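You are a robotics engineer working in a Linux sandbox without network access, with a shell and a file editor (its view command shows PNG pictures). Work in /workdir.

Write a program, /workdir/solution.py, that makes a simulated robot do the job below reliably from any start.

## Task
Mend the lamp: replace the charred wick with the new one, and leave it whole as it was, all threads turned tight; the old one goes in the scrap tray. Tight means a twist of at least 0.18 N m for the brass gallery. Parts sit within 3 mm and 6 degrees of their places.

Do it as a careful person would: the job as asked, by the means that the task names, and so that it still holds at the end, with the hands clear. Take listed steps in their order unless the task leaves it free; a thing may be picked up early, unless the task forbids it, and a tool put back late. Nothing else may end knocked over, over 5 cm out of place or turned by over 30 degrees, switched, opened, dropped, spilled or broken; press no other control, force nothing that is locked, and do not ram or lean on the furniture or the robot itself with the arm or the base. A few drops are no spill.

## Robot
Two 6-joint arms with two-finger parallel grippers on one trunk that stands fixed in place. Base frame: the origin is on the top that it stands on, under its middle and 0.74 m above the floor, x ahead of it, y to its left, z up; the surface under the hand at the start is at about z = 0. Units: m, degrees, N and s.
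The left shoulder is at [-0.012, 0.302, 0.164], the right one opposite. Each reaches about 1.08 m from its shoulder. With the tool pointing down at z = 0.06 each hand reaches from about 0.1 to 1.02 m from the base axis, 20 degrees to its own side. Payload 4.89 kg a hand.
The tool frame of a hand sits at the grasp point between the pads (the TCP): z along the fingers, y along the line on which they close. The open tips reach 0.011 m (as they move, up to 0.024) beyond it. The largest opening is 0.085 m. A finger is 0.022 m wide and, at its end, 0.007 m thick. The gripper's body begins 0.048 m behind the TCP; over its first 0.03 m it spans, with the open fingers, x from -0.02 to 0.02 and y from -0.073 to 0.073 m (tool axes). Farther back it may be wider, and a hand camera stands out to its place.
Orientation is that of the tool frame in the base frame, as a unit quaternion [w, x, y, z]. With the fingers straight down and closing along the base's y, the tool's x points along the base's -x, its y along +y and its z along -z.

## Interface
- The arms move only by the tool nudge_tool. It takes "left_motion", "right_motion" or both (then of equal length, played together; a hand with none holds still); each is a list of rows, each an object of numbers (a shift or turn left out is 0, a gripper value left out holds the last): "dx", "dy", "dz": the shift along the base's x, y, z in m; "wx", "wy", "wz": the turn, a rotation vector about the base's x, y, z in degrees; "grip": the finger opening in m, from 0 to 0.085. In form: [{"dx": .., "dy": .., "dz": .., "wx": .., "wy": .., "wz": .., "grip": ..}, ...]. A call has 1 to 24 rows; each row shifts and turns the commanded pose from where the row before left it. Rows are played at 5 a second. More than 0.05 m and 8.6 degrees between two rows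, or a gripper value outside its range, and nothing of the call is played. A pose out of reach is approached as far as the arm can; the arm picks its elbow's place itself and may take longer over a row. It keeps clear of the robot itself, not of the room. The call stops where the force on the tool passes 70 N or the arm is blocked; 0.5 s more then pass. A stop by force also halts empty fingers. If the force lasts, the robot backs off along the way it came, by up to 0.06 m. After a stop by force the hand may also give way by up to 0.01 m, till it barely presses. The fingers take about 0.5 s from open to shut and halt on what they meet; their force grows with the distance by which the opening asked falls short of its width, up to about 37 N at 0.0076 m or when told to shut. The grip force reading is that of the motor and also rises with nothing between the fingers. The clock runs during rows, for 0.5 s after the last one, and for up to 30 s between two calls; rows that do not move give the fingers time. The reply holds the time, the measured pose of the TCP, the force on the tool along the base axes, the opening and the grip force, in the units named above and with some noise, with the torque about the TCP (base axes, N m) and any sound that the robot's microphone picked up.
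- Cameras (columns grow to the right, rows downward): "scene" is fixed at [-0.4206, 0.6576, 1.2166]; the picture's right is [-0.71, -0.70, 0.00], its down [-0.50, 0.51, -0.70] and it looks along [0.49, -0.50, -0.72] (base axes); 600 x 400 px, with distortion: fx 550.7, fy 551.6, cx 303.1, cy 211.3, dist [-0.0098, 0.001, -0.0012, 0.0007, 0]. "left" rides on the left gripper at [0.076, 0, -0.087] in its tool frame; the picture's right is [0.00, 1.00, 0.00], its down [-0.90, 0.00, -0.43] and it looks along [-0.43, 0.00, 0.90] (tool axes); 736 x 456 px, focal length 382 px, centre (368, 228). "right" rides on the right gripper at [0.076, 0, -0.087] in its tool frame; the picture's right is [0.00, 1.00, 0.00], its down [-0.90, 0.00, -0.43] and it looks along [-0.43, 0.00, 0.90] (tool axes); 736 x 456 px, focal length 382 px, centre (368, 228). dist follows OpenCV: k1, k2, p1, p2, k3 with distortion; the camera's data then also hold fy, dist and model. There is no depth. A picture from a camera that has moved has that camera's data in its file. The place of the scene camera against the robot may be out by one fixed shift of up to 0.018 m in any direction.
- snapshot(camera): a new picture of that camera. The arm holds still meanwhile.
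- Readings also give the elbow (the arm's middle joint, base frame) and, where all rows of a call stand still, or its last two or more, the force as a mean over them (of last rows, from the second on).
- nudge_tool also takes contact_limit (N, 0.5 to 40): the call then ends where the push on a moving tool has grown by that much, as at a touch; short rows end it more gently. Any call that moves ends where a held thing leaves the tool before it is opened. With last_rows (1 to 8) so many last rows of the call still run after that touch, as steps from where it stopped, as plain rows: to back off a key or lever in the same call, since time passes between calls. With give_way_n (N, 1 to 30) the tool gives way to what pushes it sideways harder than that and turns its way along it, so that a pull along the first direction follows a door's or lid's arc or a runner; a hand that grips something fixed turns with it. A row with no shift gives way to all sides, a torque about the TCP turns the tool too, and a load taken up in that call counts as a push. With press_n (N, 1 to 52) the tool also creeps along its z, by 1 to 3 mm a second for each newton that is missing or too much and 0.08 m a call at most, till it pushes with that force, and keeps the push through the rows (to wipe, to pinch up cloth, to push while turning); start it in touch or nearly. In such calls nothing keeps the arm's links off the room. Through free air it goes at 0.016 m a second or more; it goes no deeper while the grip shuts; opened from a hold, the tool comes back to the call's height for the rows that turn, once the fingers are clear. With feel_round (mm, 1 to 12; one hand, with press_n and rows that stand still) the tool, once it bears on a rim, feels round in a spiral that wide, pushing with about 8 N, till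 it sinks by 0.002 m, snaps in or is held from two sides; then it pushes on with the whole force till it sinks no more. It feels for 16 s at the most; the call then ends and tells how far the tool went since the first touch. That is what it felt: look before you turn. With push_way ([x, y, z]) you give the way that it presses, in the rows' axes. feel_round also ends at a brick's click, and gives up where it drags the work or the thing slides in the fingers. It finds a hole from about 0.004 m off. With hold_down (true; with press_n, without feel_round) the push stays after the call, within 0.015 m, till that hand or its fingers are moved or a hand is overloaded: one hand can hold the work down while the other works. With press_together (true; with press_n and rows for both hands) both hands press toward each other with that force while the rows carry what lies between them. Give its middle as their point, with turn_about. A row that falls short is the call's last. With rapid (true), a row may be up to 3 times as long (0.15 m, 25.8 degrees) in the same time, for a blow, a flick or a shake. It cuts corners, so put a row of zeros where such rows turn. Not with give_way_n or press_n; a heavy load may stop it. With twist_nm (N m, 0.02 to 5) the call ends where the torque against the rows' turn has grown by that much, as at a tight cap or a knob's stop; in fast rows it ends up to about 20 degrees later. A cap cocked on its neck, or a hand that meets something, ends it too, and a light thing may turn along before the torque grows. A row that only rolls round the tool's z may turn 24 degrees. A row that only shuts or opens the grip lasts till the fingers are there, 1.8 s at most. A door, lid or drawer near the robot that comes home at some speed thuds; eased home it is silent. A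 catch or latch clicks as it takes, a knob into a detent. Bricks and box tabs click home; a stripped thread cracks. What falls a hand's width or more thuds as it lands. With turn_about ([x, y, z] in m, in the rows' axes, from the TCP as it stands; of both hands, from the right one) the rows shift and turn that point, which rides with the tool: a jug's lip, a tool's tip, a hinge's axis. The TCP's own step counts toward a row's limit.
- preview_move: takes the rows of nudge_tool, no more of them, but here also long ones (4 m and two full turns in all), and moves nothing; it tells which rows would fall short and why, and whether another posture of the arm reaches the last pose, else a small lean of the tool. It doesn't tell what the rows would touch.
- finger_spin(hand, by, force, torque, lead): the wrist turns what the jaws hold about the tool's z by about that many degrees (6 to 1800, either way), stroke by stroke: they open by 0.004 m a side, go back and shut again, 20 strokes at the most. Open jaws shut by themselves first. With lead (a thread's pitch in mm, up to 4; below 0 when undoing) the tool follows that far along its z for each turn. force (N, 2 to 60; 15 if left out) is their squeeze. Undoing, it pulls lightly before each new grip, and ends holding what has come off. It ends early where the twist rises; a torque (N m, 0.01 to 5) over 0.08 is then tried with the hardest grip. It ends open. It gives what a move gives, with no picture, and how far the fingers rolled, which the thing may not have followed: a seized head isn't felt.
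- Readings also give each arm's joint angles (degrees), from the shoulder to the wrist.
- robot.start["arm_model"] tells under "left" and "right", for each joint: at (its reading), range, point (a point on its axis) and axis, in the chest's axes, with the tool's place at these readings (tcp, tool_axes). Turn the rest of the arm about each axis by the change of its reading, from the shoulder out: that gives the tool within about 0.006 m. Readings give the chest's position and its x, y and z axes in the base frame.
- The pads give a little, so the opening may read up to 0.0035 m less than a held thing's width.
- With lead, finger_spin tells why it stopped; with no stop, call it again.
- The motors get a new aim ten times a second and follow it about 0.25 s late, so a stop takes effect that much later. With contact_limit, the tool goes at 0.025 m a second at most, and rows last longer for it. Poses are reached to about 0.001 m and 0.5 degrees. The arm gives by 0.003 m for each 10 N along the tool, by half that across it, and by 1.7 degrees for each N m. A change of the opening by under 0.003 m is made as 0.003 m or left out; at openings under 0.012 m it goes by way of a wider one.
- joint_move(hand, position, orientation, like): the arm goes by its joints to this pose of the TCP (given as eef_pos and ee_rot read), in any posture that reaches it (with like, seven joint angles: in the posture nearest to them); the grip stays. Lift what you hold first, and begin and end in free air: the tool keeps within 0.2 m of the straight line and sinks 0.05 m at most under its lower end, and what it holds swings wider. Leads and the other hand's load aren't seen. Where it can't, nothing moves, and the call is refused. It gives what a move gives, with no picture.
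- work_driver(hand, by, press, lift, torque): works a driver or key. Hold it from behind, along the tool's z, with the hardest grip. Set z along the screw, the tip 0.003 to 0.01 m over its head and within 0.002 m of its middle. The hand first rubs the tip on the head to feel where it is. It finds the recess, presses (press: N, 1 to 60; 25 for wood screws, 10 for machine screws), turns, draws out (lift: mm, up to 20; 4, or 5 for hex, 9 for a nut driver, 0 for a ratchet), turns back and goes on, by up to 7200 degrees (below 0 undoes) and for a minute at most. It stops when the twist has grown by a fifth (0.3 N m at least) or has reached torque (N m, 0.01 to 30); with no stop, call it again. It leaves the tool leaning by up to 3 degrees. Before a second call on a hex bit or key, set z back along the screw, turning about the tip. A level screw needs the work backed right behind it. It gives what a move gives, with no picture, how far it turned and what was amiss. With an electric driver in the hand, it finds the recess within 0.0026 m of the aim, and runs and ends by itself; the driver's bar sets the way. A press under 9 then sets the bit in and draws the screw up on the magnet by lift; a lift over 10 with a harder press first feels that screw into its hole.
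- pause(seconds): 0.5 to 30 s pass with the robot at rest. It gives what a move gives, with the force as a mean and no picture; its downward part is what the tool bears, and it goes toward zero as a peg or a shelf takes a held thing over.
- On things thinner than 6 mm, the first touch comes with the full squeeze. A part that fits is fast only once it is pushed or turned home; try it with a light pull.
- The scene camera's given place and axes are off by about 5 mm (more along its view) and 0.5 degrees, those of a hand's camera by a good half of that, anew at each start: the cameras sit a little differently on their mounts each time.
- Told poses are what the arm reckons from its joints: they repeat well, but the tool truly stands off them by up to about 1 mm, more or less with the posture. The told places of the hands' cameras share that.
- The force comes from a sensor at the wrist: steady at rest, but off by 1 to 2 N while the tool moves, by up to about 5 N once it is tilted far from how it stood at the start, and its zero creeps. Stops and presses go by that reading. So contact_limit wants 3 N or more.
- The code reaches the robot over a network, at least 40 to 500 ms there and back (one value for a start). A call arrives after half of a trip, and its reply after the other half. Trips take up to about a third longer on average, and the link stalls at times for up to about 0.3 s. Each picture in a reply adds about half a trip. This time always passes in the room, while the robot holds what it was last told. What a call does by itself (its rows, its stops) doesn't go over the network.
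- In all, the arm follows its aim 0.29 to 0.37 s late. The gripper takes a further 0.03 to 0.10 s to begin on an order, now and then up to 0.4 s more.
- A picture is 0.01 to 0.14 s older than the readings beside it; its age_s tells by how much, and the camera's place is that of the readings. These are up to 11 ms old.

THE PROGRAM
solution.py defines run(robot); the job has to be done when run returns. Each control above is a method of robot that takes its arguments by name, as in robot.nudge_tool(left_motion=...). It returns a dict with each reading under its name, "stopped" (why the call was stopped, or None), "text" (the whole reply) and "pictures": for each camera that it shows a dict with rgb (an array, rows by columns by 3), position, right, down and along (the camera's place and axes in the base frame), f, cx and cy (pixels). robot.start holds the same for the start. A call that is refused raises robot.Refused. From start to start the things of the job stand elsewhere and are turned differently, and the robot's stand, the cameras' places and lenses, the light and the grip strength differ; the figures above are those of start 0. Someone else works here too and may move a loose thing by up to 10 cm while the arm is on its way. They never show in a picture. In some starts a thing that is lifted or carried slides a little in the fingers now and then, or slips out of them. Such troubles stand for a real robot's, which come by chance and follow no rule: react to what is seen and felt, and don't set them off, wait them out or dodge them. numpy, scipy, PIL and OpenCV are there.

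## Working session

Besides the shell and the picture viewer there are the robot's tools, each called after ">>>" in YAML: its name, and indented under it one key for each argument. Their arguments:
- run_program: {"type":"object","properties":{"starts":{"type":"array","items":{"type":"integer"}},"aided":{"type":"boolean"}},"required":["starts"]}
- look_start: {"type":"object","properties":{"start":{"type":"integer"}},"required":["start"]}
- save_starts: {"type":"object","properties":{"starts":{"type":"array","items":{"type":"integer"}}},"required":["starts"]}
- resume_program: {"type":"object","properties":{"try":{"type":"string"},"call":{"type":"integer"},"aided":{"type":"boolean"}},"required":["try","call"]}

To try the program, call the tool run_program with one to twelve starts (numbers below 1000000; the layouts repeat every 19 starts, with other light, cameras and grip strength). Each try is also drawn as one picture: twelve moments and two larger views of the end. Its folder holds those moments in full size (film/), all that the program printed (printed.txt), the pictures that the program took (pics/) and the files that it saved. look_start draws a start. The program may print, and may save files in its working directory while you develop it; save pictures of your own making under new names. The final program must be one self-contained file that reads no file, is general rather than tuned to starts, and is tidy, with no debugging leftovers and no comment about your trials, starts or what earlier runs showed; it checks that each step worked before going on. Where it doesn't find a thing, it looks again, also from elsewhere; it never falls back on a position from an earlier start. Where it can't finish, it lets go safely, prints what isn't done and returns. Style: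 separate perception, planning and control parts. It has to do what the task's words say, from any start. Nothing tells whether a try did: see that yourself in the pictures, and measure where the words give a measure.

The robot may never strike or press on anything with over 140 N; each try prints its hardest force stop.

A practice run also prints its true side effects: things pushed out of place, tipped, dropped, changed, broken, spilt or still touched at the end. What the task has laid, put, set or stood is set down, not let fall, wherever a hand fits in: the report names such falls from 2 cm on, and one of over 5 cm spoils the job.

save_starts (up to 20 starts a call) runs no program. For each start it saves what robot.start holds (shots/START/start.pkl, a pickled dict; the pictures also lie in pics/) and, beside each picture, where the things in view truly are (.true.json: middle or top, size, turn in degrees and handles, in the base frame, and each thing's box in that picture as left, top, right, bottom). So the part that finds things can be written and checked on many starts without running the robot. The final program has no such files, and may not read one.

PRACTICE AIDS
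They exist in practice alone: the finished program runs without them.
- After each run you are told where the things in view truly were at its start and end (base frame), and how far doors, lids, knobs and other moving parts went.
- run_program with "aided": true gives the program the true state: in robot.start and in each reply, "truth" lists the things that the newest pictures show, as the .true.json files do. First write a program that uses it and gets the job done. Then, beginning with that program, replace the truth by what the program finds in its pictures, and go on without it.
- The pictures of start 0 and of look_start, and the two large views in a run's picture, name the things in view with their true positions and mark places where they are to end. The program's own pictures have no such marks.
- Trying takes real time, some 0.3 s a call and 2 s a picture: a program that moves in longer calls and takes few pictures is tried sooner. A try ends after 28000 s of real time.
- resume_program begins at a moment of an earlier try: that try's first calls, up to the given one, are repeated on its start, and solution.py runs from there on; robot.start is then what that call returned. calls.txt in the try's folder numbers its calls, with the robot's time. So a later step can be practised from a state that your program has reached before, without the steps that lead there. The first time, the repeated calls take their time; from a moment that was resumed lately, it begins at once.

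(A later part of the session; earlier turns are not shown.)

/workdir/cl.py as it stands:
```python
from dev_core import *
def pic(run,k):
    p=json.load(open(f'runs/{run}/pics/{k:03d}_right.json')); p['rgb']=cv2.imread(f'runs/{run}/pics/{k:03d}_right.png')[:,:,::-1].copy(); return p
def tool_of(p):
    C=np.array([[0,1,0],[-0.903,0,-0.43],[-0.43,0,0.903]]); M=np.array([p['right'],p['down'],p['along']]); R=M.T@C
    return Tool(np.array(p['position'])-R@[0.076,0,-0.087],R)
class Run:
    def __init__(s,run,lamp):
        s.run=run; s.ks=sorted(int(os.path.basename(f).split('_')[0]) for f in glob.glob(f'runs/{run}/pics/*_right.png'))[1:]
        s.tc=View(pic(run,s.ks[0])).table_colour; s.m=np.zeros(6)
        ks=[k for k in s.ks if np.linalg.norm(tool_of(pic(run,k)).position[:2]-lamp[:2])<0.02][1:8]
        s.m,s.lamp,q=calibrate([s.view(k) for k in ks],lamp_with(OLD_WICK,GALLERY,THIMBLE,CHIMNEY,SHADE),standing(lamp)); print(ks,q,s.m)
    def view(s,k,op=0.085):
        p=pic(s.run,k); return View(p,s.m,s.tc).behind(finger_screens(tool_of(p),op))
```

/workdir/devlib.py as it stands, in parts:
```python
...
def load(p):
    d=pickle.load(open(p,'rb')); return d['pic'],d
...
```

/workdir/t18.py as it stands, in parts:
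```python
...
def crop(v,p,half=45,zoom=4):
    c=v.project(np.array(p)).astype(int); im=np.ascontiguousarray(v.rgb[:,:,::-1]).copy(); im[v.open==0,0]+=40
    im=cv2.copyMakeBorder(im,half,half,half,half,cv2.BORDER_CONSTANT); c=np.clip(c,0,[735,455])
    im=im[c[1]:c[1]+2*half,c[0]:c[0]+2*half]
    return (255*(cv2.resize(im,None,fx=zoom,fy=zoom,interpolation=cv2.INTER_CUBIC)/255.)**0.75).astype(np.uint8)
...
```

>>> run_program:
  starts: [300,304,305,306,307,308,309,310,311,312,313,314]
  aided: false

```text
start 300: the program ran to its end; ended at 641 s after 397 calls; force stops 0; side effects: none; picture: runs/061_start300/film.png
truly, at the start (base frame, m): new wick middle [0.171, 0.179, 0.018], turned -125.0 degrees; glass chimney middle [0.15, 0.05, 0.178], turned -90.0 degrees; green shade middle [0.15, 0.05, 0.159], turned -90.0 degrees; scrap tray top [0.148, -0.177, 0.004], turned -95.0 degrees; leaflet middle [0.482, 0.333, 0.133], turned -89.0 degrees
truly, at the end (base frame, m): new wick middle [0.151, 0.051, 0.103], turned 75.0 degrees; glass chimney middle [0.152, 0.051, 0.178], turned -87.0 degrees; green shade middle [0.151, 0.052, 0.159], turned -90.0 degrees; brass gallery middle [0.151, 0.051, 0.107], turned -72.0 degrees; charred wick middle [0.149, -0.175, 0.022], turned 165.0 degrees; scrap tray top [0.148, -0.177, 0.004], turned -95.0 degrees
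Setback: the gallery slipped out of the fingers.
The lamp is mended, its gallery tight at 0.32 N m; the charred wick is in the tray.

start 304: the program ran to its end; ended at 697 s after 383 calls; force stops 0; side effects: none; picture: runs/061_start304/film.png
truly, at the start (base frame, m): new wick middle [0.015, 0.099, 0.018], turned -57.0 degrees; glass chimney middle [0.15, -0.05, 0.178], turned -90.0 degrees; green shade middle [0.15, -0.05, 0.159], turned -90.0 degrees; brass gallery middle [0.15, -0.05, 0.107], turned -90.0 degrees; scrap tray top [0.273, -0.262, 0.004], turned -114.0 degrees; leaflet middle [0.395, 0.311, 0.133], turned -73.0 degrees; scrap tray middle [0.273, -0.262, 0.013], turned -114.0 degrees
truly, at the end (base frame, m): glass chimney middle [0.149, -0.052, 0.178], turned -90.0 degrees; green shade middle [0.149, -0.051, 0.159], turned -90.0 degrees; brass gallery middle [0.149, -0.051, 0.107], turned -53.0 degrees; charred wick middle [0.271, -0.26, 0.022], turned 155.0 degrees; scrap tray top [0.273, -0.262, 0.004], turned -114.0 degrees; scrap tray middle [0.273, -0.262, 0.013], turned -114.0 degrees; oil lamp font middle [0.149, -0.051, 0.065], turned -90.0 degrees
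The lamp is mended, its gallery tight at 0.28 N m; the charred wick is in the tray.

start 305: the program ran to its end; ended at 609 s after 371 calls; force stops 0; side effects: none; picture: runs/061_start305/film.png
truly, at the start (base frame, m): new wick middle [0.269, 0.144, 0.018], turned 140.0 degrees; glass chimney middle [0.15, 0.0, 0.178], turned -90.0 degrees; green shade middle [0.15, 0.0, 0.159], turned -90.0 degrees; scrap tray top [0.264, -0.187, 0.004], turned -120.0 degrees; leaflet middle [0.444, 0.34, 0.133], turned -96.0 degrees
truly, at the end (base frame, m): new wick middle [0.149, 0.0, 0.103], turned -86.0 degrees; glass chimney middle [0.149, 0.0, 0.178], turned -90.0 degrees; green shade middle [0.149, 0.0, 0.159], turned -90.0 degrees; charred wick middle [0.264, -0.185, 0.022], turned 105.0 degrees; scrap tray top [0.264, -0.187, 0.004], turned -120.0 degrees; scrap tray middle [0.264, -0.187, 0.013], turned -120.0 degrees
The lamp is mended, its gallery tight at 0.31 N m; the charred wick is in the tray.

start 306: the program ran to its end; ended at 601 s after 354 calls; force stops 0; side effects: none; picture: runs/061_start306/film.png
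truly, at the start (base frame, m): new wick middle [0.224, 0.214, 0.018], turned 58.0 degrees; glass chimney middle [0.15, 0.1, 0.178], turned -90.0 degrees; green shade middle [0.15, 0.1, 0.159], turned -90.0 degrees; scrap tray top [0.278, -0.103, 0.004], turned -94.0 degrees; leaflet middle [0.406, 0.441, 0.133], turned -89.0 degrees; oil lamp font middle [0.15, 0.1, 0.065], turned -90.0 degrees; scrap tray middle [0.278, -0.103, 0.013], turned -94.0 degrees
truly, at the end (base frame, m): new wick middle [0.149, 0.1, 0.103], turned -27.0 degrees; glass chimney middle [0.149, 0.1, 0.178], turned -90.0 degrees; green shade middle [0.15, 0.1, 0.159], turned -90.0 degrees; charred wick middle [0.279, -0.105, 0.022], turned 133.0 degrees; scrap tray top [0.278, -0.103, 0.004], turned -94.0 degrees; scrap tray middle [0.278, -0.103, 0.013], turned -94.0 degrees
The lamp is mended, its gallery tight at 0.30 N m; the charred wick is in the tray.

start 307: the program ran to its end; ended at 606 s after 380 calls; force stops 0; side effects: none; picture: runs/061_start307/film.png
truly, at the start (base frame, m): new wick middle [0.203, 0.274, 0.018], turned 72.0 degrees; glass chimney middle [0.15, 0.1, 0.178], turned -90.0 degrees; green shade middle [0.15, 0.1, 0.159], turned -90.0 degrees; scrap tray top [0.091, -0.191, 0.004], turned -80.0 degrees; oil lamp font middle [0.15, 0.1, 0.065], turned -90.0 degrees; leaflet middle [0.411, 0.447, 0.133], turned -93.0 degrees
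truly, at the end (base frame, m): new wick middle [0.15, 0.1, 0.103], turned -178.0 degrees; glass chimney middle [0.15, 0.099, 0.178], turned -89.0 degrees; green shade middle [0.15, 0.1, 0.159], turned -90.0 degrees; charred wick middle [0.085, -0.159, 0.022], turned 55.0 degrees; scrap tray top [0.091, -0.191, 0.004], turned -80.0 degrees
The lamp is mended, its gallery tight at 0.28 N m; the charred wick is in the tray.

start 308: the program ran to its end; ended at 691 s after 405 calls; force stops 0; side effects: none; picture: runs/061_start308/film.png
truly, at the start (base frame, m): new wick middle [0.171, 0.035, 0.018], turned 132.0 degrees; glass chimney middle [0.15, -0.1, 0.178], turned -90.0 degrees; green shade middle [0.15, -0.1, 0.159], turned -90.0 degrees; scrap tray top [0.255, -0.281, 0.004], turned -89.0 degrees; leaflet middle [0.469, 0.125, 0.133], turned -98.0 degrees
truly, at the end (base frame, m): new wick middle [0.148, -0.1, 0.103], turned -31.0 degrees; glass chimney middle [0.148, -0.1, 0.178], turned -89.0 degrees; green shade middle [0.148, -0.1, 0.159], turned -89.0 degrees; charred wick middle [0.254, -0.256, 0.022], turned -109.0 degrees; scrap tray top [0.255, -0.281, 0.004], turned -89.0 degrees; scrap tray middle [0.255, -0.281, 0.013], turned -89.0 degrees; oil lamp font middle [0.147, -0.1, 0.065], turned -92.0 degrees
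Setback: the gallery does not come off.
Setback: the gallery slipped out of the fingers.
The lamp is mended, its gallery tight at 0.33 N m; the charred wick is in the tray.

start 309: the program ran to its end; ended at 640 s after 407 calls; force stops 0; side effects: none; picture: runs/061_start309/film.png
truly, at the start (base frame, m): new wick middle [0.196, 0.252, 0.018], turned 129.0 degrees; glass chimney middle [0.15, 0.0, 0.178], turned -90.0 degrees; green shade middle [0.15, 0.0, 0.159], turned -90.0 degrees; brass gallery middle [0.15, 0.0, 0.107], turned -90.0 degrees; scrap tray top [0.272, -0.298, 0.004], turned -127.0 degrees; leaflet middle [0.416, 0.206, 0.133], turned -93.0 degrees; scrap tray middle [0.272, -0.298, 0.013], turned -127.0 degrees
truly, at the end (base frame, m): new wick middle [0.148, 0.0, 0.103], turned -108.0 degrees; glass chimney middle [0.147, 0.0, 0.178], turned -90.0 degrees; green shade middle [0.148, -0.001, 0.159], turned -90.0 degrees; brass gallery middle [0.148, -0.001, 0.107], turned -55.0 degrees; charred wick middle [0.27, -0.299, 0.022], turned 106.0 degrees; scrap tray top [0.272, -0.298, 0.004], turned -127.0 degrees; scrap tray middle [0.272, -0.298, 0.013], turned -127.0 degrees
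Setback: the fingers did not shut on the new wick.
The lamp is mended, its gallery tight at 0.30 N m; the charred wick is in the tray.

start 310: the program ran to its end; ended at 706 s after 384 calls; force stops 0; side effects: none; picture: runs/061_start310/film.png
truly, at the start (base frame, m): new wick middle [0.153, 0.235, 0.018], turned 46.0 degrees; glass chimney middle [0.15, 0.1, 0.178], turned -90.0 degrees; green shade middle [0.15, 0.1, 0.159], turned -90.0 degrees; brass gallery middle [0.15, 0.1, 0.107], turned -90.0 degrees; scrap tray top [0.144, -0.212, 0.004], turned -62.0 degrees; leaflet middle [0.439, 0.424, 0.133], turned -93.0 degrees
truly, at the end (base frame, m): new wick middle [0.149, 0.099, 0.103], turned -114.0 degrees; glass chimney middle [0.148, 0.099, 0.178], turned -89.0 degrees; green shade middle [0.149, 0.1, 0.159], turned -90.0 degrees; brass gallery middle [0.149, 0.099, 0.107], turned -54.0 degrees; charred wick middle [0.131, -0.188, 0.022], turned 99.0 degrees; scrap tray top [0.144, -0.212, 0.004], turned -62.0 degrees
The lamp is mended, its gallery tight at 0.31 N m; the charred wick is in the tray.

start 311: the program ran to its end; ended at 654 s after 355 calls; force stops 0; side effects: none; picture: runs/061_start311/film.png
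truly, at the start (base frame, m): new wick middle [0.153, 0.267, 0.018], turned 34.0 degrees; perforated thimble middle [0.15, 0.0, 0.133], turned -90.0 degrees; glass chimney middle [0.15, 0.0, 0.178], turned -90.0 degrees; green shade middle [0.15, 0.0, 0.159], turned -90.0 degrees; brass gallery middle [0.15, 0.0, 0.107], turned -90.0 degrees; scrap tray top [0.266, -0.283, 0.004], turned -114.0 degrees; leaflet middle [0.412, 0.207, 0.133], turned -86.0 degrees
truly, at the end (base frame, m): new wick middle [0.15, 0.0, 0.103], turned 77.0 degrees; perforated thimble middle [0.15, -0.001, 0.133], turned -90.0 degrees; glass chimney middle [0.151, 0.0, 0.178], turned -89.0 degrees; green shade middle [0.151, 0.0, 0.159], turned -90.0 degrees; brass gallery middle [0.15, -0.001, 0.107], turned -58.0 degrees; charred wick middle [0.264, -0.285, 0.022], turned 106.0 degrees; scrap tray top [0.266, -0.283, 0.004], turned -114.0 degrees; scrap tray middle [0.266, -0.283, 0.013], turned -114.0 degrees
The lamp is mended, its gallery tight at 0.29 N m; the charred wick is in the tray.

start 312: the program ran to its end; ended at 672 s after 395 calls; force stops 0; side effects: none; picture: runs/061_start312/film.png
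truly, at the start (base frame, m): new wick middle [0.011, 0.145, 0.018], turned -67.0 degrees; glass chimney middle [0.15, 0.1, 0.178], turned -90.0 degrees; green shade middle [0.15, 0.1, 0.159], turned -90.0 degrees; scrap tray top [0.347, -0.128, 0.004], turned -124.0 degrees; leaflet middle [0.425, 0.288, 0.133], turned -74.0 degrees
truly, at the end (base frame, m): glass chimney middle [0.15, 0.1, 0.178], turned -89.0 degrees; green shade middle [0.15, 0.1, 0.159], turned -94.0 degrees; charred wick middle [0.346, -0.131, 0.022], turned -99.0 degrees; scrap tray top [0.347, -0.128, 0.004], turned -124.0 degrees; scrap tray middle [0.347, -0.128, 0.013], turned -124.0 degrees
The lamp is mended, its gallery tight at 0.30 N m; the charred wick is in the tray.

start 313: the program ran to its end; ended at 639 s after 355 calls; force stops 0; side effects: none; picture: runs/061_start313/film.png
truly, at the start (base frame, m): new wick middle [0.195, 0.208, 0.018], turned 125.0 degrees; perforated thimble middle [0.15, 0.0, 0.133], turned -90.0 degrees; glass chimney middle [0.15, 0.0, 0.178], turned -90.0 degrees; green shade middle [0.15, 0.0, 0.159], turned -90.0 degrees; brass gallery middle [0.15, 0.0, 0.107], turned -90.0 degrees; scrap tray top [0.116, -0.18, 0.004], turned -89.0 degrees; leaflet middle [0.373, 0.333, 0.133], turned -104.0 degrees
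truly, at the end (base frame, m): new wick middle [0.149, 0.0, 0.103], turned -101.0 degrees; glass chimney middle [0.149, 0.0, 0.178], turned -89.0 degrees; green shade middle [0.148, 0.0, 0.159], turned -90.0 degrees; brass gallery middle [0.148, 0.0, 0.107], turned -57.0 degrees; charred wick middle [0.114, -0.18, 0.022], turned 151.0 degrees; scrap tray top [0.116, -0.18, 0.004], turned -89.0 degrees
The lamp is mended, its gallery tight at 0.30 N m; the charred wick is in the tray.

start 314: the program ran to its end; ended at 611 s after 376 calls; force stops 0; side effects: none; picture: runs/061_start314/film.png
truly, at the start (base frame, m): new wick middle [0.333, 0.124, 0.018], turned 114.0 degrees; glass chimney middle [0.15, 0.0, 0.178], turned -90.0 degrees; green shade middle [0.15, 0.0, 0.159], turned -90.0 degrees; scrap tray top [0.261, -0.172, 0.004], turned -106.0 degrees; leaflet middle [0.47, 0.313, 0.133], turned -88.0 degrees
truly, at the end (base frame, m): new wick middle [0.15, 0.0, 0.103], turned -127.0 degrees; glass chimney middle [0.15, 0.0, 0.178], turned -89.0 degrees; green shade middle [0.15, 0.001, 0.159], turned -89.0 degrees; charred wick middle [0.259, -0.175, 0.022], turned 156.0 degrees; scrap tray top [0.261, -0.172, 0.004], turned -106.0 degrees; scrap tray middle [0.261, -0.172, 0.013], turned -106.0 degrees
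Setback: the gallery does not come off.
The lamp is mended, its gallery tight at 0.28 N m; the charred wick is in the tray.
```

```bash
cd /workdir && python - <<'E'
import ast,re,collections
s=open('solution.py').read(); t=ast.parse(s)
names=collections.Counter(re.findall(r'[A-Za-z_]\w*',s))
defs=[n.name for n in ast.walk(t) if isinstance(n,(ast.FunctionDef,ast.ClassDef))]
consts=[x.id for n in ast.walk(t) if isinstance(n,ast.Assign) for tg in n.targets for x in ast.walk(tg) if isinstance(x,ast.Name)]
print('unused:',[d for d in set(defs+consts) if names[d]<2 and not d.startswith('__')])
print('imports:',[ast.unparse(n) for n in t.body if isinstance(n,(ast.Import,ast.ImportFrom))])
print('lines',s.count('\n'))
E
grep -n "open(\|truth\|pickle\|imwrite\|imread\|sleep\|TODO\|debug" solution.py; echo ---; grep -n "print(" solution.py; echo ---; grep -n "#" solution.py | grep -v "# ---" | sed 's/^\([0-9]*\):.*# /\1: /'; grep -n -i "trial\|earlier run\|start [0-9]\|practice" solution.py
```

```text
unused: []
imports: ['import copy', 'from dataclasses import dataclass', 'from functools import lru_cache', 'from itertools import islice, product', 'import cv2', 'import numpy as np', 'from scipy.spatial.transform import Rotation']
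lines 1848
---
1571:        print(f"Stopped: {reason}.")
1576:                print(f"While clearing up: {trouble}.")
1577:        print("Not done: " + ("; ".join(step[0] for step in self.steps) or "the last look over the work") + ".")
1593:                print(f"Setback: {trouble}.")
1848:        print(f"The lamp is mended, its gallery tight at {mender.tightness:.2f} N m; the charred wick is in the tray.")
---
123: The things
219: height of its foot in the lamp
220: height of the hand's grasp point over its foot
221: its width between the fingers
222: in newtons
223: least and greatest warmth, greenness and lightness, against the table's
224: a tilt from which it safely rights itself
225: the tilts at which it rests when it has fallen over
226: the least share of its edges that a picture must show
227: how it may lodge on the lamp: its middle's radius, its lowest height, its tilt outwards
290: the gallery's thread
293: the top edge lies behind the middle
302: Perception
305: how far a hand's camera may be from its told place
548: the brass below shows instead
649: the lower end only mirrors the table
745: Planning
1080: what slips there may fall off
1122: Control
1133: the commanded pose, round which the measured one scatters
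1178: whole tenths of a millimetre
1325: The job
1335: heights from which the hand looks
1340: after a search in vain, the next one looks from other sides
1444: on the lamp, such a part may stand askew and be in the way of a search
1477: it has just been seen from all round
1537: a part that leans more in the fingers is taken anew before it is fitted
1538: twists on the gallery in N m: enough, and aimed for
1629: Taking
1703: Putting
1774: the load may have slid down in the fingers
1780: The gallery's thread
1810: on the very start of its thread it jams, unless it is first turned in a little
1845: whatever went wrong, the hand has to end empty and clear
```

>>> run_program:
  starts: [315,316,317,318,319,320,321,322,323,324,325,326]
  aided: false

```text
start 315: the program ran to its end; ended at 604 s after 399 calls; force stops 0; side effects: none; picture: runs/062_start315/film.png
truly, at the start (base frame, m): new wick middle [0.243, 0.173, 0.018], turned 95.0 degrees; perforated thimble middle [0.15, 0.0, 0.133], turned -90.0 degrees; glass chimney middle [0.15, 0.0, 0.178], turned -90.0 degrees; green shade middle [0.15, 0.0, 0.159], turned -90.0 degrees; brass gallery middle [0.15, 0.0, 0.107], turned -90.0 degrees; scrap tray top [0.087, -0.211, 0.004], turned -125.0 degrees; leaflet middle [0.457, 0.213, 0.133], turned -102.0 degrees
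truly, at the end (base frame, m): new wick middle [0.15, 0.0, 0.103], turned 167.0 degrees; glass chimney middle [0.15, 0.0, 0.178], turned -90.0 degrees; green shade middle [0.149, 0.0, 0.159], turned -90.0 degrees; brass gallery middle [0.149, 0.0, 0.107], turned -61.0 degrees; charred wick middle [0.091, -0.215, 0.022], turned -76.0 degrees; scrap tray top [0.087, -0.211, 0.004], turned -125.0 degrees
Setback: the fingers did not shut on the new wick.
The lamp is mended, its gallery tight at 0.28 N m; the charred wick is in the tray.

start 316: the program ran to its end; ended at 624 s after 390 calls; force stops 0; side effects: none; picture: runs/062_start316/film.png
truly, at the start (base frame, m): new wick middle [0.142, 0.112, 0.018], turned 68.0 degrees; glass chimney middle [0.15, 0.0, 0.178], turned -90.0 degrees; green shade middle [0.15, 0.0, 0.159], turned -90.0 degrees; brass gallery middle [0.15, 0.0, 0.107], turned -90.0 degrees; scrap tray top [0.083, -0.22, 0.004], turned -110.0 degrees; leaflet middle [0.337, 0.415, 0.133], turned -80.0 degrees
truly, at the end (base frame, m): perforated thimble middle [0.149, 0.001, 0.133], turned -90.0 degrees; glass chimney middle [0.149, 0.001, 0.178], turned -90.0 degrees; green shade middle [0.149, 0.001, 0.159], turned -90.0 degrees; charred wick middle [0.086, -0.224, 0.022], turned -27.0 degrees; scrap tray top [0.083, -0.22, 0.004], turned -110.0 degrees
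The lamp is mended, its gallery tight at 0.30 N m; the charred wick is in the tray.

start 317: the program ran to its end; ended at 665 s after 366 calls; force stops 0; side effects: none; picture: runs/062_start317/film.png
truly, at the start (base frame, m): new wick middle [0.277, 0.13, 0.018], turned 179.0 degrees; glass chimney middle [0.15, -0.05, 0.178], turned -90.0 degrees; green shade middle [0.15, -0.05, 0.159], turned -90.0 degrees; brass gallery middle [0.15, -0.05, 0.107], turned -90.0 degrees; scrap tray top [0.302, -0.237, 0.004], turned -78.0 degrees; leaflet middle [0.435, 0.148, 0.133], turned -93.0 degrees; scrap tray middle [0.302, -0.237, 0.013], turned -78.0 degrees
truly, at the end (base frame, m): new wick middle [0.148, -0.049, 0.103], turned -98.0 degrees; glass chimney middle [0.149, -0.049, 0.178], turned -90.0 degrees; green shade middle [0.149, -0.049, 0.159], turned -90.0 degrees; brass gallery middle [0.148, -0.05, 0.107], turned -61.0 degrees; charred wick middle [0.305, -0.24, 0.022], turned 155.0 degrees; scrap tray top [0.302, -0.237, 0.004], turned -78.0 degrees; scrap tray middle [0.302, -0.237, 0.013], turned -78.0 degrees; oil lamp font middle [0.148, -0.05, 0.065], turned -93.0 degrees
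The lamp is mended, its gallery tight at 0.32 N m; the charred wick is in the tray.

start 318: the program ran to its end; ended at 663 s after 410 calls; force stops 0; side effects: none; picture: runs/062_start318/film.png
truly, at the start (base frame, m): new wick middle [0.001, 0.195, 0.018], turned -7.0 degrees; glass chimney middle [0.15, 0.1, 0.178], turned -90.0 degrees; green shade middle [0.15, 0.1, 0.159], turned -90.0 degrees; brass gallery middle [0.15, 0.1, 0.107], turned -90.0 degrees; scrap tray top [0.084, -0.196, 0.004], turned -121.0 degrees; leaflet middle [0.448, 0.265, 0.133], turned -104.0 degrees; oil lamp font middle [0.15, 0.1, 0.065], turned -90.0 degrees
truly, at the end (base frame, m): glass chimney middle [0.149, 0.099, 0.178], turned -91.0 degrees; green shade middle [0.149, 0.1, 0.159], turned -90.0 degrees; brass gallery middle [0.149, 0.099, 0.107], turned -52.0 degrees; charred wick middle [0.099, -0.169, 0.022], turned -180.0 degrees; scrap tray top [0.084, -0.196, 0.004], turned -121.0 degrees
The lamp is mended, its gallery tight at 0.30 N m; the charred wick is in the tray.

start 319: the program ran to its end; ended at 762 s after 423 calls; force stops 0; side effects: none; picture: runs/062_start319/film.png
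truly, at the start (base frame, m): new wick middle [0.171, 0.179, 0.018], turned -125.0 degrees; glass chimney middle [0.15, 0.05, 0.178], turned -90.0 degrees; green shade middle [0.15, 0.05, 0.159], turned -90.0 degrees; scrap tray top [0.148, -0.177, 0.004], turned -95.0 degrees; leaflet middle [0.482, 0.333, 0.133], turned -89.0 degrees
truly, at the end (base frame, m): new wick middle [0.149, 0.05, 0.103], turned 74.0 degrees; glass chimney middle [0.15, 0.05, 0.178], turned -90.0 degrees; green shade middle [0.149, 0.051, 0.159], turned -90.0 degrees; charred wick middle [0.149, -0.175, 0.022], turned 147.0 degrees; scrap tray top [0.148, -0.177, 0.004], turned -95.0 degrees
The lamp is mended, its gallery tight at 0.28 N m; the charred wick is in the tray.

start 320: the program ran to its end; ended at 598 s after 376 calls; force stops 0; side effects: none; picture: runs/062_start320/film.png
truly, at the start (base frame, m): new wick middle [0.303, -0.018, 0.018], turned -85.0 degrees; glass chimney middle [0.15, 0.05, 0.178], turned -90.0 degrees; green shade middle [0.15, 0.05, 0.159], turned -90.0 degrees; scrap tray top [0.201, -0.174, 0.004], turned -107.0 degrees; leaflet middle [0.357, 0.436, 0.133], turned -91.0 degrees
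truly, at the end (base frame, m): new wick middle [0.15, 0.05, 0.103], turned -85.0 degrees; glass chimney middle [0.15, 0.051, 0.178], turned -90.0 degrees; green shade middle [0.15, 0.051, 0.159], turned -90.0 degrees; charred wick middle [0.199, -0.175, 0.022], turned 147.0 degrees; scrap tray top [0.201, -0.174, 0.004], turned -107.0 degrees; scrap tray middle [0.201, -0.174, 0.013], turned -107.0 degrees
The lamp is mended, its gallery tight at 0.28 N m; the charred wick is in the tray.

start 321: the program ran to its end; ended at 690 s after 406 calls; force stops 0; side effects: none; picture: runs/062_start321/film.png
truly, at the start (base frame, m): glass chimney middle [0.15, 0.1, 0.178], turned -90.0 degrees; green shade middle [0.15, 0.1, 0.159], turned -90.0 degrees; brass gallery middle [0.15, 0.1, 0.107], turned -90.0 degrees; scrap tray top [0.085, -0.183, 0.004], turned -84.0 degrees; oil lamp font middle [0.15, 0.1, 0.065], turned -90.0 degrees; leaflet middle [0.397, 0.399, 0.133], turned -81.0 degrees
truly, at the end (base frame, m): new wick middle [0.148, 0.1, 0.103], turned 73.0 degrees; glass chimney middle [0.149, 0.099, 0.178], turned -85.0 degrees; green shade middle [0.148, 0.1, 0.159], turned -93.0 degrees; charred wick middle [0.082, -0.154, 0.022], turned 56.0 degrees; scrap tray top [0.085, -0.183, 0.004], turned -84.0 degrees
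Setback: the gallery slipped out of the fingers.
The lamp is mended, its gallery tight at 0.31 N m; the charred wick is in the tray.

start 322: the program ran to its end; ended at 677 s after 397 calls; force stops 0; side effects: none; picture: runs/062_start322/film.png
truly, at the start (base frame, m): new wick middle [0.14, 0.224, 0.018], turned 83.0 degrees; glass chimney middle [0.15, 0.1, 0.178], turned -90.0 degrees; green shade middle [0.15, 0.1, 0.159], turned -90.0 degrees; scrap tray top [0.242, -0.18, 0.004], turned -121.0 degrees; leaflet middle [0.423, 0.358, 0.133], turned -93.0 degrees
truly, at the end (base frame, m): new wick middle [0.149, 0.099, 0.103], turned -76.0 degrees; glass chimney middle [0.148, 0.099, 0.178], turned -85.0 degrees; green shade middle [0.149, 0.099, 0.159], turned -93.0 degrees; charred wick middle [0.24, -0.179, 0.022], turned 100.0 degrees; scrap tray top [0.242, -0.18, 0.004], turned -121.0 degrees; scrap tray middle [0.242, -0.18, 0.013], turned -121.0 degrees
The lamp is mended, its gallery tight at 0.30 N m; the charred wick is in the tray.

start 323: the program ran to its end; ended at 633 s after 386 calls; force stops 0; side effects: none; picture: runs/062_start323/film.png
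truly, at the start (base frame, m): new wick middle [0.015, 0.099, 0.018], turned -57.0 degrees; glass chimney middle [0.15, -0.05, 0.178], turned -90.0 degrees; green shade middle [0.15, -0.05, 0.159], turned -90.0 degrees; scrap tray top [0.273, -0.262, 0.004], turned -114.0 degrees
truly, at the end (base frame, m): glass chimney middle [0.15, -0.05, 0.178], turned -90.0 degrees; green shade middle [0.15, -0.05, 0.159], turned -90.0 degrees; charred wick middle [0.275, -0.26, 0.022], turned 110.0 degrees; scrap tray top [0.273, -0.262, 0.004], turned -114.0 degrees; scrap tray middle [0.273, -0.262, 0.013], turned -114.0 degrees; oil lamp font middle [0.15, -0.051, 0.065], turned -90.0 degrees
The lamp is mended, its gallery tight at 0.29 N m; the charred wick is in the tray.

start 324: the program ran to its end; ended at 583 s after 374 calls; force stops 0; side effects: none; picture: runs/062_start324/film.png
truly, at the start (base frame, m): new wick middle [0.269, 0.144, 0.018], turned 140.0 degrees; perforated thimble middle [0.15, 0.0, 0.133], turned -90.0 degrees; glass chimney middle [0.15, 0.0, 0.178], turned -90.0 degrees; green shade middle [0.15, 0.0, 0.159], turned -90.0 degrees; scrap tray top [0.264, -0.187, 0.004], turned -120.0 degrees; leaflet middle [0.444, 0.34, 0.133], turned -96.0 degrees
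truly, at the end (base frame, m): new wick middle [0.148, -0.001, 0.103], turned -85.0 degrees; perforated thimble middle [0.149, -0.002, 0.133], turned -90.0 degrees; glass chimney middle [0.149, -0.001, 0.178], turned -90.0 degrees; green shade middle [0.148, -0.001, 0.159], turned -90.0 degrees; brass gallery middle [0.149, -0.001, 0.107], turned -57.0 degrees; charred wick middle [0.264, -0.185, 0.022], turned 106.0 degrees; scrap tray top [0.264, -0.187, 0.004], turned -120.0 degrees; scrap tray middle [0.264, -0.187, 0.013], turned -120.0 degrees
The lamp is mended, its gallery tight at 0.30 N m; the charred wick is in the tray.

start 325: the program ran to its end; ended at 706 s after 432 calls; force stops 0; side effects: none; picture: runs/062_start325/film.png
truly, at the start (base frame, m): new wick middle [0.224, 0.214, 0.018], turned 58.0 degrees; glass chimney middle [0.15, 0.1, 0.178], turned -90.0 degrees; green shade middle [0.15, 0.1, 0.159], turned -90.0 degrees; brass gallery middle [0.15, 0.1, 0.107], turned -90.0 degrees; scrap tray top [0.278, -0.103, 0.004], turned -94.0 degrees; leaflet middle [0.406, 0.441, 0.133], turned -89.0 degrees
truly, at the end (base frame, m): new wick middle [0.149, 0.099, 0.103], turned -27.0 degrees; glass chimney middle [0.15, 0.099, 0.178], turned -88.0 degrees; green shade middle [0.15, 0.1, 0.159], turned -90.0 degrees; brass gallery middle [0.149, 0.099, 0.107], turned -52.0 degrees; charred wick middle [0.279, -0.105, 0.022], turned 144.0 degrees; scrap tray top [0.278, -0.103, 0.004], turned -94.0 degrees; scrap tray middle [0.278, -0.103, 0.013], turned -94.0 degrees
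Setback: the thimble slipped out of the fingers.
The lamp is mended, its gallery tight at 0.29 N m; the charred wick is in the tray.

start 326: the program ran to its end; ended at 627 s after 389 calls; force stops 0; side effects: none; picture: runs/062_start326/film.png
truly, at the start (base frame, m): new wick middle [0.203, 0.273, 0.018], turned 72.0 degrees; glass chimney middle [0.15, 0.1, 0.178], turned -90.0 degrees; green shade middle [0.15, 0.1, 0.159], turned -90.0 degrees; brass gallery middle [0.15, 0.1, 0.107], turned -90.0 degrees; scrap tray top [0.09, -0.191, 0.004], turned -80.0 degrees; leaflet middle [0.411, 0.447, 0.133], turned -93.0 degrees
truly, at the end (base frame, m): new wick middle [0.149, 0.1, 0.103], turned -179.0 degrees; glass chimney middle [0.149, 0.099, 0.178], turned -86.0 degrees; green shade middle [0.149, 0.1, 0.159], turned -90.0 degrees; charred wick middle [0.085, -0.16, 0.022], turned 54.0 degrees; scrap tray top [0.09, -0.191, 0.004], turned -80.0 degrees
The lamp is mended, its gallery tight at 0.29 N m; the charred wick is in the tray.
```

```bash
cd /workdir && cmp solution.py sol_061.py && echo same && wc -l solution.py && python3 -m py_compile solution.py && echo ok && ls runs | tail -30 && ls runs/062_start319 && cat runs/062_start319/printed.txt | tail -40; grep -n "open(\|np.load\|pickle\|imread\|truth" solution.py
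```

```text
same
1848 solution.py
ok
060_start298
060_start299
060_start300
060_start301
060_start302
060_start303
061_start300
061_start304
061_start305
061_start306
061_start307
061_start308
061_start309
061_start310
061_start311
061_start312
061_start313
061_start314
062_start315
062_start316
062_start317
062_start318
062_start319
062_start320
062_start321
062_start322
062_start323
062_start324
062_start325
062_start326
calls.txt
film
film.png
pics
printed.txt
solution.py
The lamp is mended, its gallery tight at 0.28 N m; the charred wick is in the tray.
```

```bash
cd /workdir && for d in runs/061_* runs/062_*; do echo "== $d"; cat $d/printed.txt | tail -8; tail -1 $d/calls.txt | cut -c1-120; done
```

```text
== runs/061_start300
Setback: the gallery slipped out of the fingers.
The lamp is mended, its gallery tight at 0.32 N m; the charred wick is in the tray.
397 641.4 s nudge_tool
== runs/061_start304
The lamp is mended, its gallery tight at 0.28 N m; the charred wick is in the tray.
383 696.8 s nudge_tool
== runs/061_start305
The lamp is mended, its gallery tight at 0.31 N m; the charred wick is in the tray.
371 609.2 s nudge_tool
== runs/061_start306
The lamp is mended, its gallery tight at 0.30 N m; the charred wick is in the tray.
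354 600.5 s nudge_tool
== runs/061_start307
The lamp is mended, its gallery tight at 0.28 N m; the charred wick is in the tray.
380 605.6 s nudge_tool
== runs/061_start308
Setback: the gallery does not come off.
Setback: the gallery slipped out of the fingers.
The lamp is mended, its gallery tight at 0.33 N m; the charred wick is in the tray.
405 690.6 s nudge_tool
== runs/061_start309
Setback: the fingers did not shut on the new wick.
The lamp is mended, its gallery tight at 0.30 N m; the charred wick is in the tray.
407 639.9 s nudge_tool
== runs/061_start310
The lamp is mended, its gallery tight at 0.31 N m; the charred wick is in the tray.
384 706.1 s nudge_tool
== runs/061_start311
The lamp is mended, its gallery tight at 0.29 N m; the charred wick is in the tray.
355 653.9 s nudge_tool
== runs/061_start312
The lamp is mended, its gallery tight at 0.30 N m; the charred wick is in the tray.
395 671.8 s nudge_tool
== runs/061_start313
The lamp is mended, its gallery tight at 0.30 N m; the charred wick is in the tray.
355 639.2 s nudge_tool
== runs/061_start314
Setback: the gallery does not come off.
The lamp is mended, its gallery tight at 0.28 N m; the charred wick is in the tray.
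376 611.3 s nudge_tool
== runs/062_start315
Setback: the fingers did not shut on the new wick.
The lamp is mended, its gallery tight at 0.28 N m; the charred wick is in the tray.
399 603.6 s nudge_tool
== runs/062_start316
The lamp is mended, its gallery tight at 0.30 N m; the charred wick is in the tray.
390 624.2 s nudge_tool
== runs/062_start317
The lamp is mended, its gallery tight at 0.32 N m; the charred wick is in the tray.
366 665.2 s nudge_tool
== runs/062_start318
The lamp is mended, its gallery tight at 0.30 N m; the charred wick is in the tray.
410 662.8 s nudge_tool
== runs/062_start319
The lamp is mended, its gallery tight at 0.28 N m; the charred wick is in the tray.
423 762.2 s nudge_tool
== runs/062_start320
The lamp is mended, its gallery tight at 0.28 N m; the charred wick is in the tray.
376 597.7 s nudge_tool
== runs/062_start321
Setback: the gallery slipped out of the fingers.
The lamp is mended, its gallery tight at 0.31 N m; the charred wick is in the tray.
406 689.6 s nudge_tool
== runs/062_start322
The lamp is mended, its gallery tight at 0.30 N m; the charred wick is in the tray.
397 676.9 s nudge_tool
== runs/062_start323
The lamp is mended, its gallery tight at 0.29 N m; the charred wick is in the tray.
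386 633.1 s nudge_tool
== runs/062_start324
The lamp is mended, its gallery tight at 0.30 N m; the charred wick is in the tray.
374 582.7 s nudge_tool
== runs/062_start325
Setback: the thimble slipped out of the fingers.
The lamp is mended, its gallery tight at 0.29 N m; the charred wick is in the tray.
432 705.8 s nudge_tool
== runs/062_start326
The lamp is mended, its gallery tight at 0.29 N m; the charred wick is in the tray.
389 627.2 s nudge_tool
```

View /workdir/runs/062_start325/film.png

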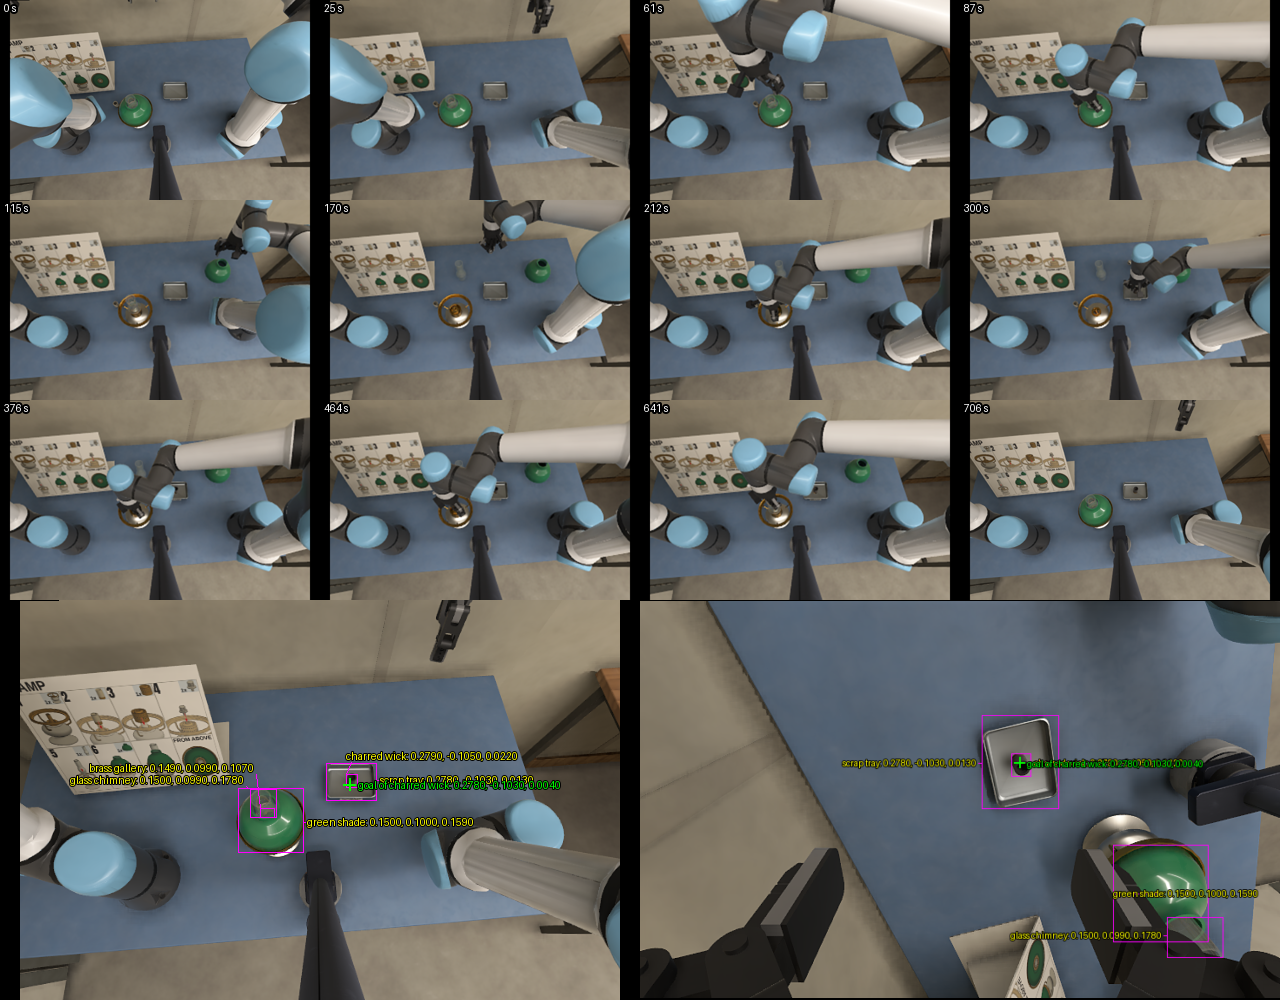

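View /workdir/runs/062_start319/film.png

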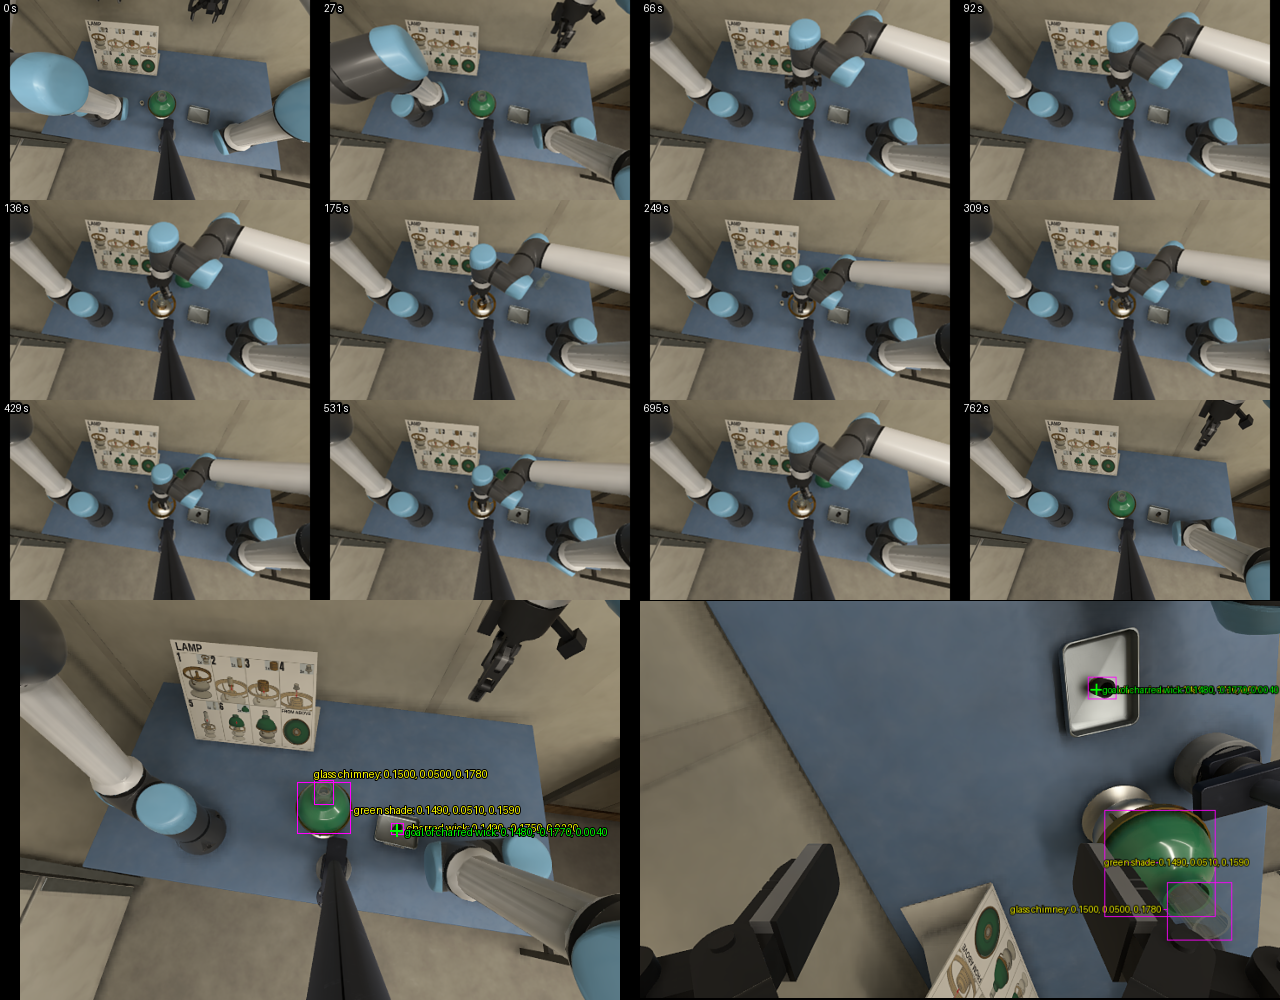

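```bash
cd /workdir && sed -n 1,80p seatdb.py; echo ------; sed -n 1,100p seat3.py; ls runs/062_start325/pics | wc -l; ls runs/062_start325/pics | tail -30
```

```text
from cl import *
import pickle,sys
from multiprocessing import Pool
def one(run):
    ks=sorted(int(os.path.basename(f).split('_')[0]) for f in glob.glob(f'runs/{run}/pics/*_right.png'))[1:]
    ts={}
    for k in ks:
        ts[k]=tool_of(json.load(open(f'runs/{run}/pics/{k:03d}_right.json')))
    first=[k for k in ks if abs(ts[k].position[2]-0.29)<0.002 and abs(ts[k].position[0]-0.15)<0.02][0]
    lamp=level(ts[first].position)
    r=Run(run,lamp)
    out=[]
    for k in ks:
        t=ts[k]
        if np.linalg.norm(t.position[:2]-r.lamp.foot[:2])>0.008: continue
        z=t.position[2]
        name=None
        if abs(z-0.2195)<0.0013: name='THIMBLE'
        elif abs(z-0.182)<0.0013: name='GALLERY'
        elif abs(z-0.187)<0.0013: name='WICK'
        elif abs(z-0.285)<0.0013: name='TALL'
        if name is None: continue
        v=r.view(k)
        if name=='TALL': name='SHADE' if (v.colours[...,1]>0.2).sum()>9000 and (v.colours[150:300,300:440,1]>0.2).mean()>0.3 and (v.colours[150:300,300:440,0]<0.5).mean()>0.7 else 'CHIMNEY'
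        if name=='WICK': name='OLD_WICK' if not any(o[1]=='OLD_WICK' for o in out) else 'NEW_WICK'
        order=[NEW_WICK,GALLERY,THIMBLE,CHIMNEY,SHADE]
        n={'OLD_WICK':1,'NEW_WICK':1,'GALLERY':2,'THIMBLE':3,'CHIMNEY':4,'SHADE':5}[name]
        lp,sh=upright(v,lamp_with(*order[:n]),r.lamp.foot,0.025,0.0)
        out.append((k,name,level(lp.foot),sh))
    return run,r.m,r.tc,out
if __name__=='__main__':
    runs=sorted(d for d in os.listdir('runs') if d[:3] in('044','053','054','057'))
    with Pool(2) as p: res=p.map(one,runs,1)
    pickle.dump(res,open('seatdb.pkl','wb'))
    for run,m,tc,out in res: print(run,[(k,n[:2],round(s,2)) for k,n,l,s in out])
------
from seatst import *
def three(rec):
    run,m,tc,out=rec; res=[]
    for k,name,foot,sh in out:
        part=globals()[name]; v=view_of(run,m,tc,k); lamp=standing(foot)
        p=in_lamp(v,part,lamp)
        off=None if p is None else np.linalg.norm(p.foot-level(foot,part.seat))
        if p is None or off>0.0016 or tilt_of(p.axis)>2: res.append((run,k,name,off))
        # the part that would sit on top next must not be seen
        nxt={'OLD_WICK':GALLERY,'NEW_WICK':GALLERY,'GALLERY':THIMBLE,'THIMBLE':CHIMNEY,'CHIMNEY':SHADE}.get(name)
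        if nxt and in_lamp(v,nxt,lamp) is not None: res.append((run,k,'FALSE',nxt.name))
    zs=[tool_of(json.load(open(f))).position for f in sorted(glob.glob(f'runs/{run}/pics/*_right.json'))]
    n=sum(1 for z in zs if np.linalg.norm(z[:2]-out[0][2][:2])<0.008 and 0.190<z[2]<0.21)
    return res,n
if __name__=='__main__':
    with Pool(2) as p: res=p.map(three,db,1)
    for r,n in res:
        for x in r: print(x)
    print([n for r,n in res])
140
391_right.json
391_right.png
393_right.json
393_right.png
403_right.json
403_right.png
413_right.json
413_right.png
418_right.json
418_right.png
420_right.json
420_right.png
430_right.json
430_right.png
440_right.json
440_right.png
446_right.json
446_right.png
448_right.json
448_right.png
458_right.json
458_right.png
463_right.json
463_right.png
473_right.json
473_right.png
477_right.json
477_right.png
478_right.json
478_right.png
```

```bash
cd /workdir && cat > hidden_check.py <<'EOF'
import glob, json, os
import numpy as np
from PIL import Image, ImageDraw
from cl import tool_of
runs = sorted(d for d in os.listdir('runs') if d[:3] in ('061', '062'))
tiles = []
for run in runs:
    ks = sorted(int(os.path.basename(f).split('_')[0]) for f in glob.glob(f'runs/{run}/pics/*_right.png'))[1:]
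    ts = {k: tool_of(json.load(open(f'runs/{run}/pics/{k:03d}_right.json'))).position for k in ks}
    first = [k for k in ks if abs(ts[k][2]-0.29) < 0.002 and abs(ts[k][0]-0.15) < 0.02][0]
    row = []
    for z in (0.187, 0.2195):
        c = [k for k in ks if abs(ts[k][2]-z) < 0.0013 and np.linalg.norm(ts[k][:2]-ts[first][:2]) < 0.015]
        if not c:
            row.append(Image.new('RGB', (160, 160))); print(run, 'no view', z); continue
        im = Image.open(f'runs/{run}/pics/{c[-1]:03d}_right.png').convert('RGB').crop((308, 110, 428, 230)).resize((160, 160), Image.LANCZOS)
        ImageDraw.Draw(im).text((2, 2), f'{run[9:]} #{c[-1]}', fill=(255, 255, 0))
        row.append(im)
    tiles.append(row)
sheet = Image.new('RGB', (160*8, 160*6))
for i, row in enumerate(tiles):
    for j, im in enumerate(row):
        sheet.paste(im, ((i % 4)*320 + j*160, (i//4)*160))
sheet.save('hidden_sheet.png')
EOF
python3 hidden_check.py
```

```text
(no output)
```

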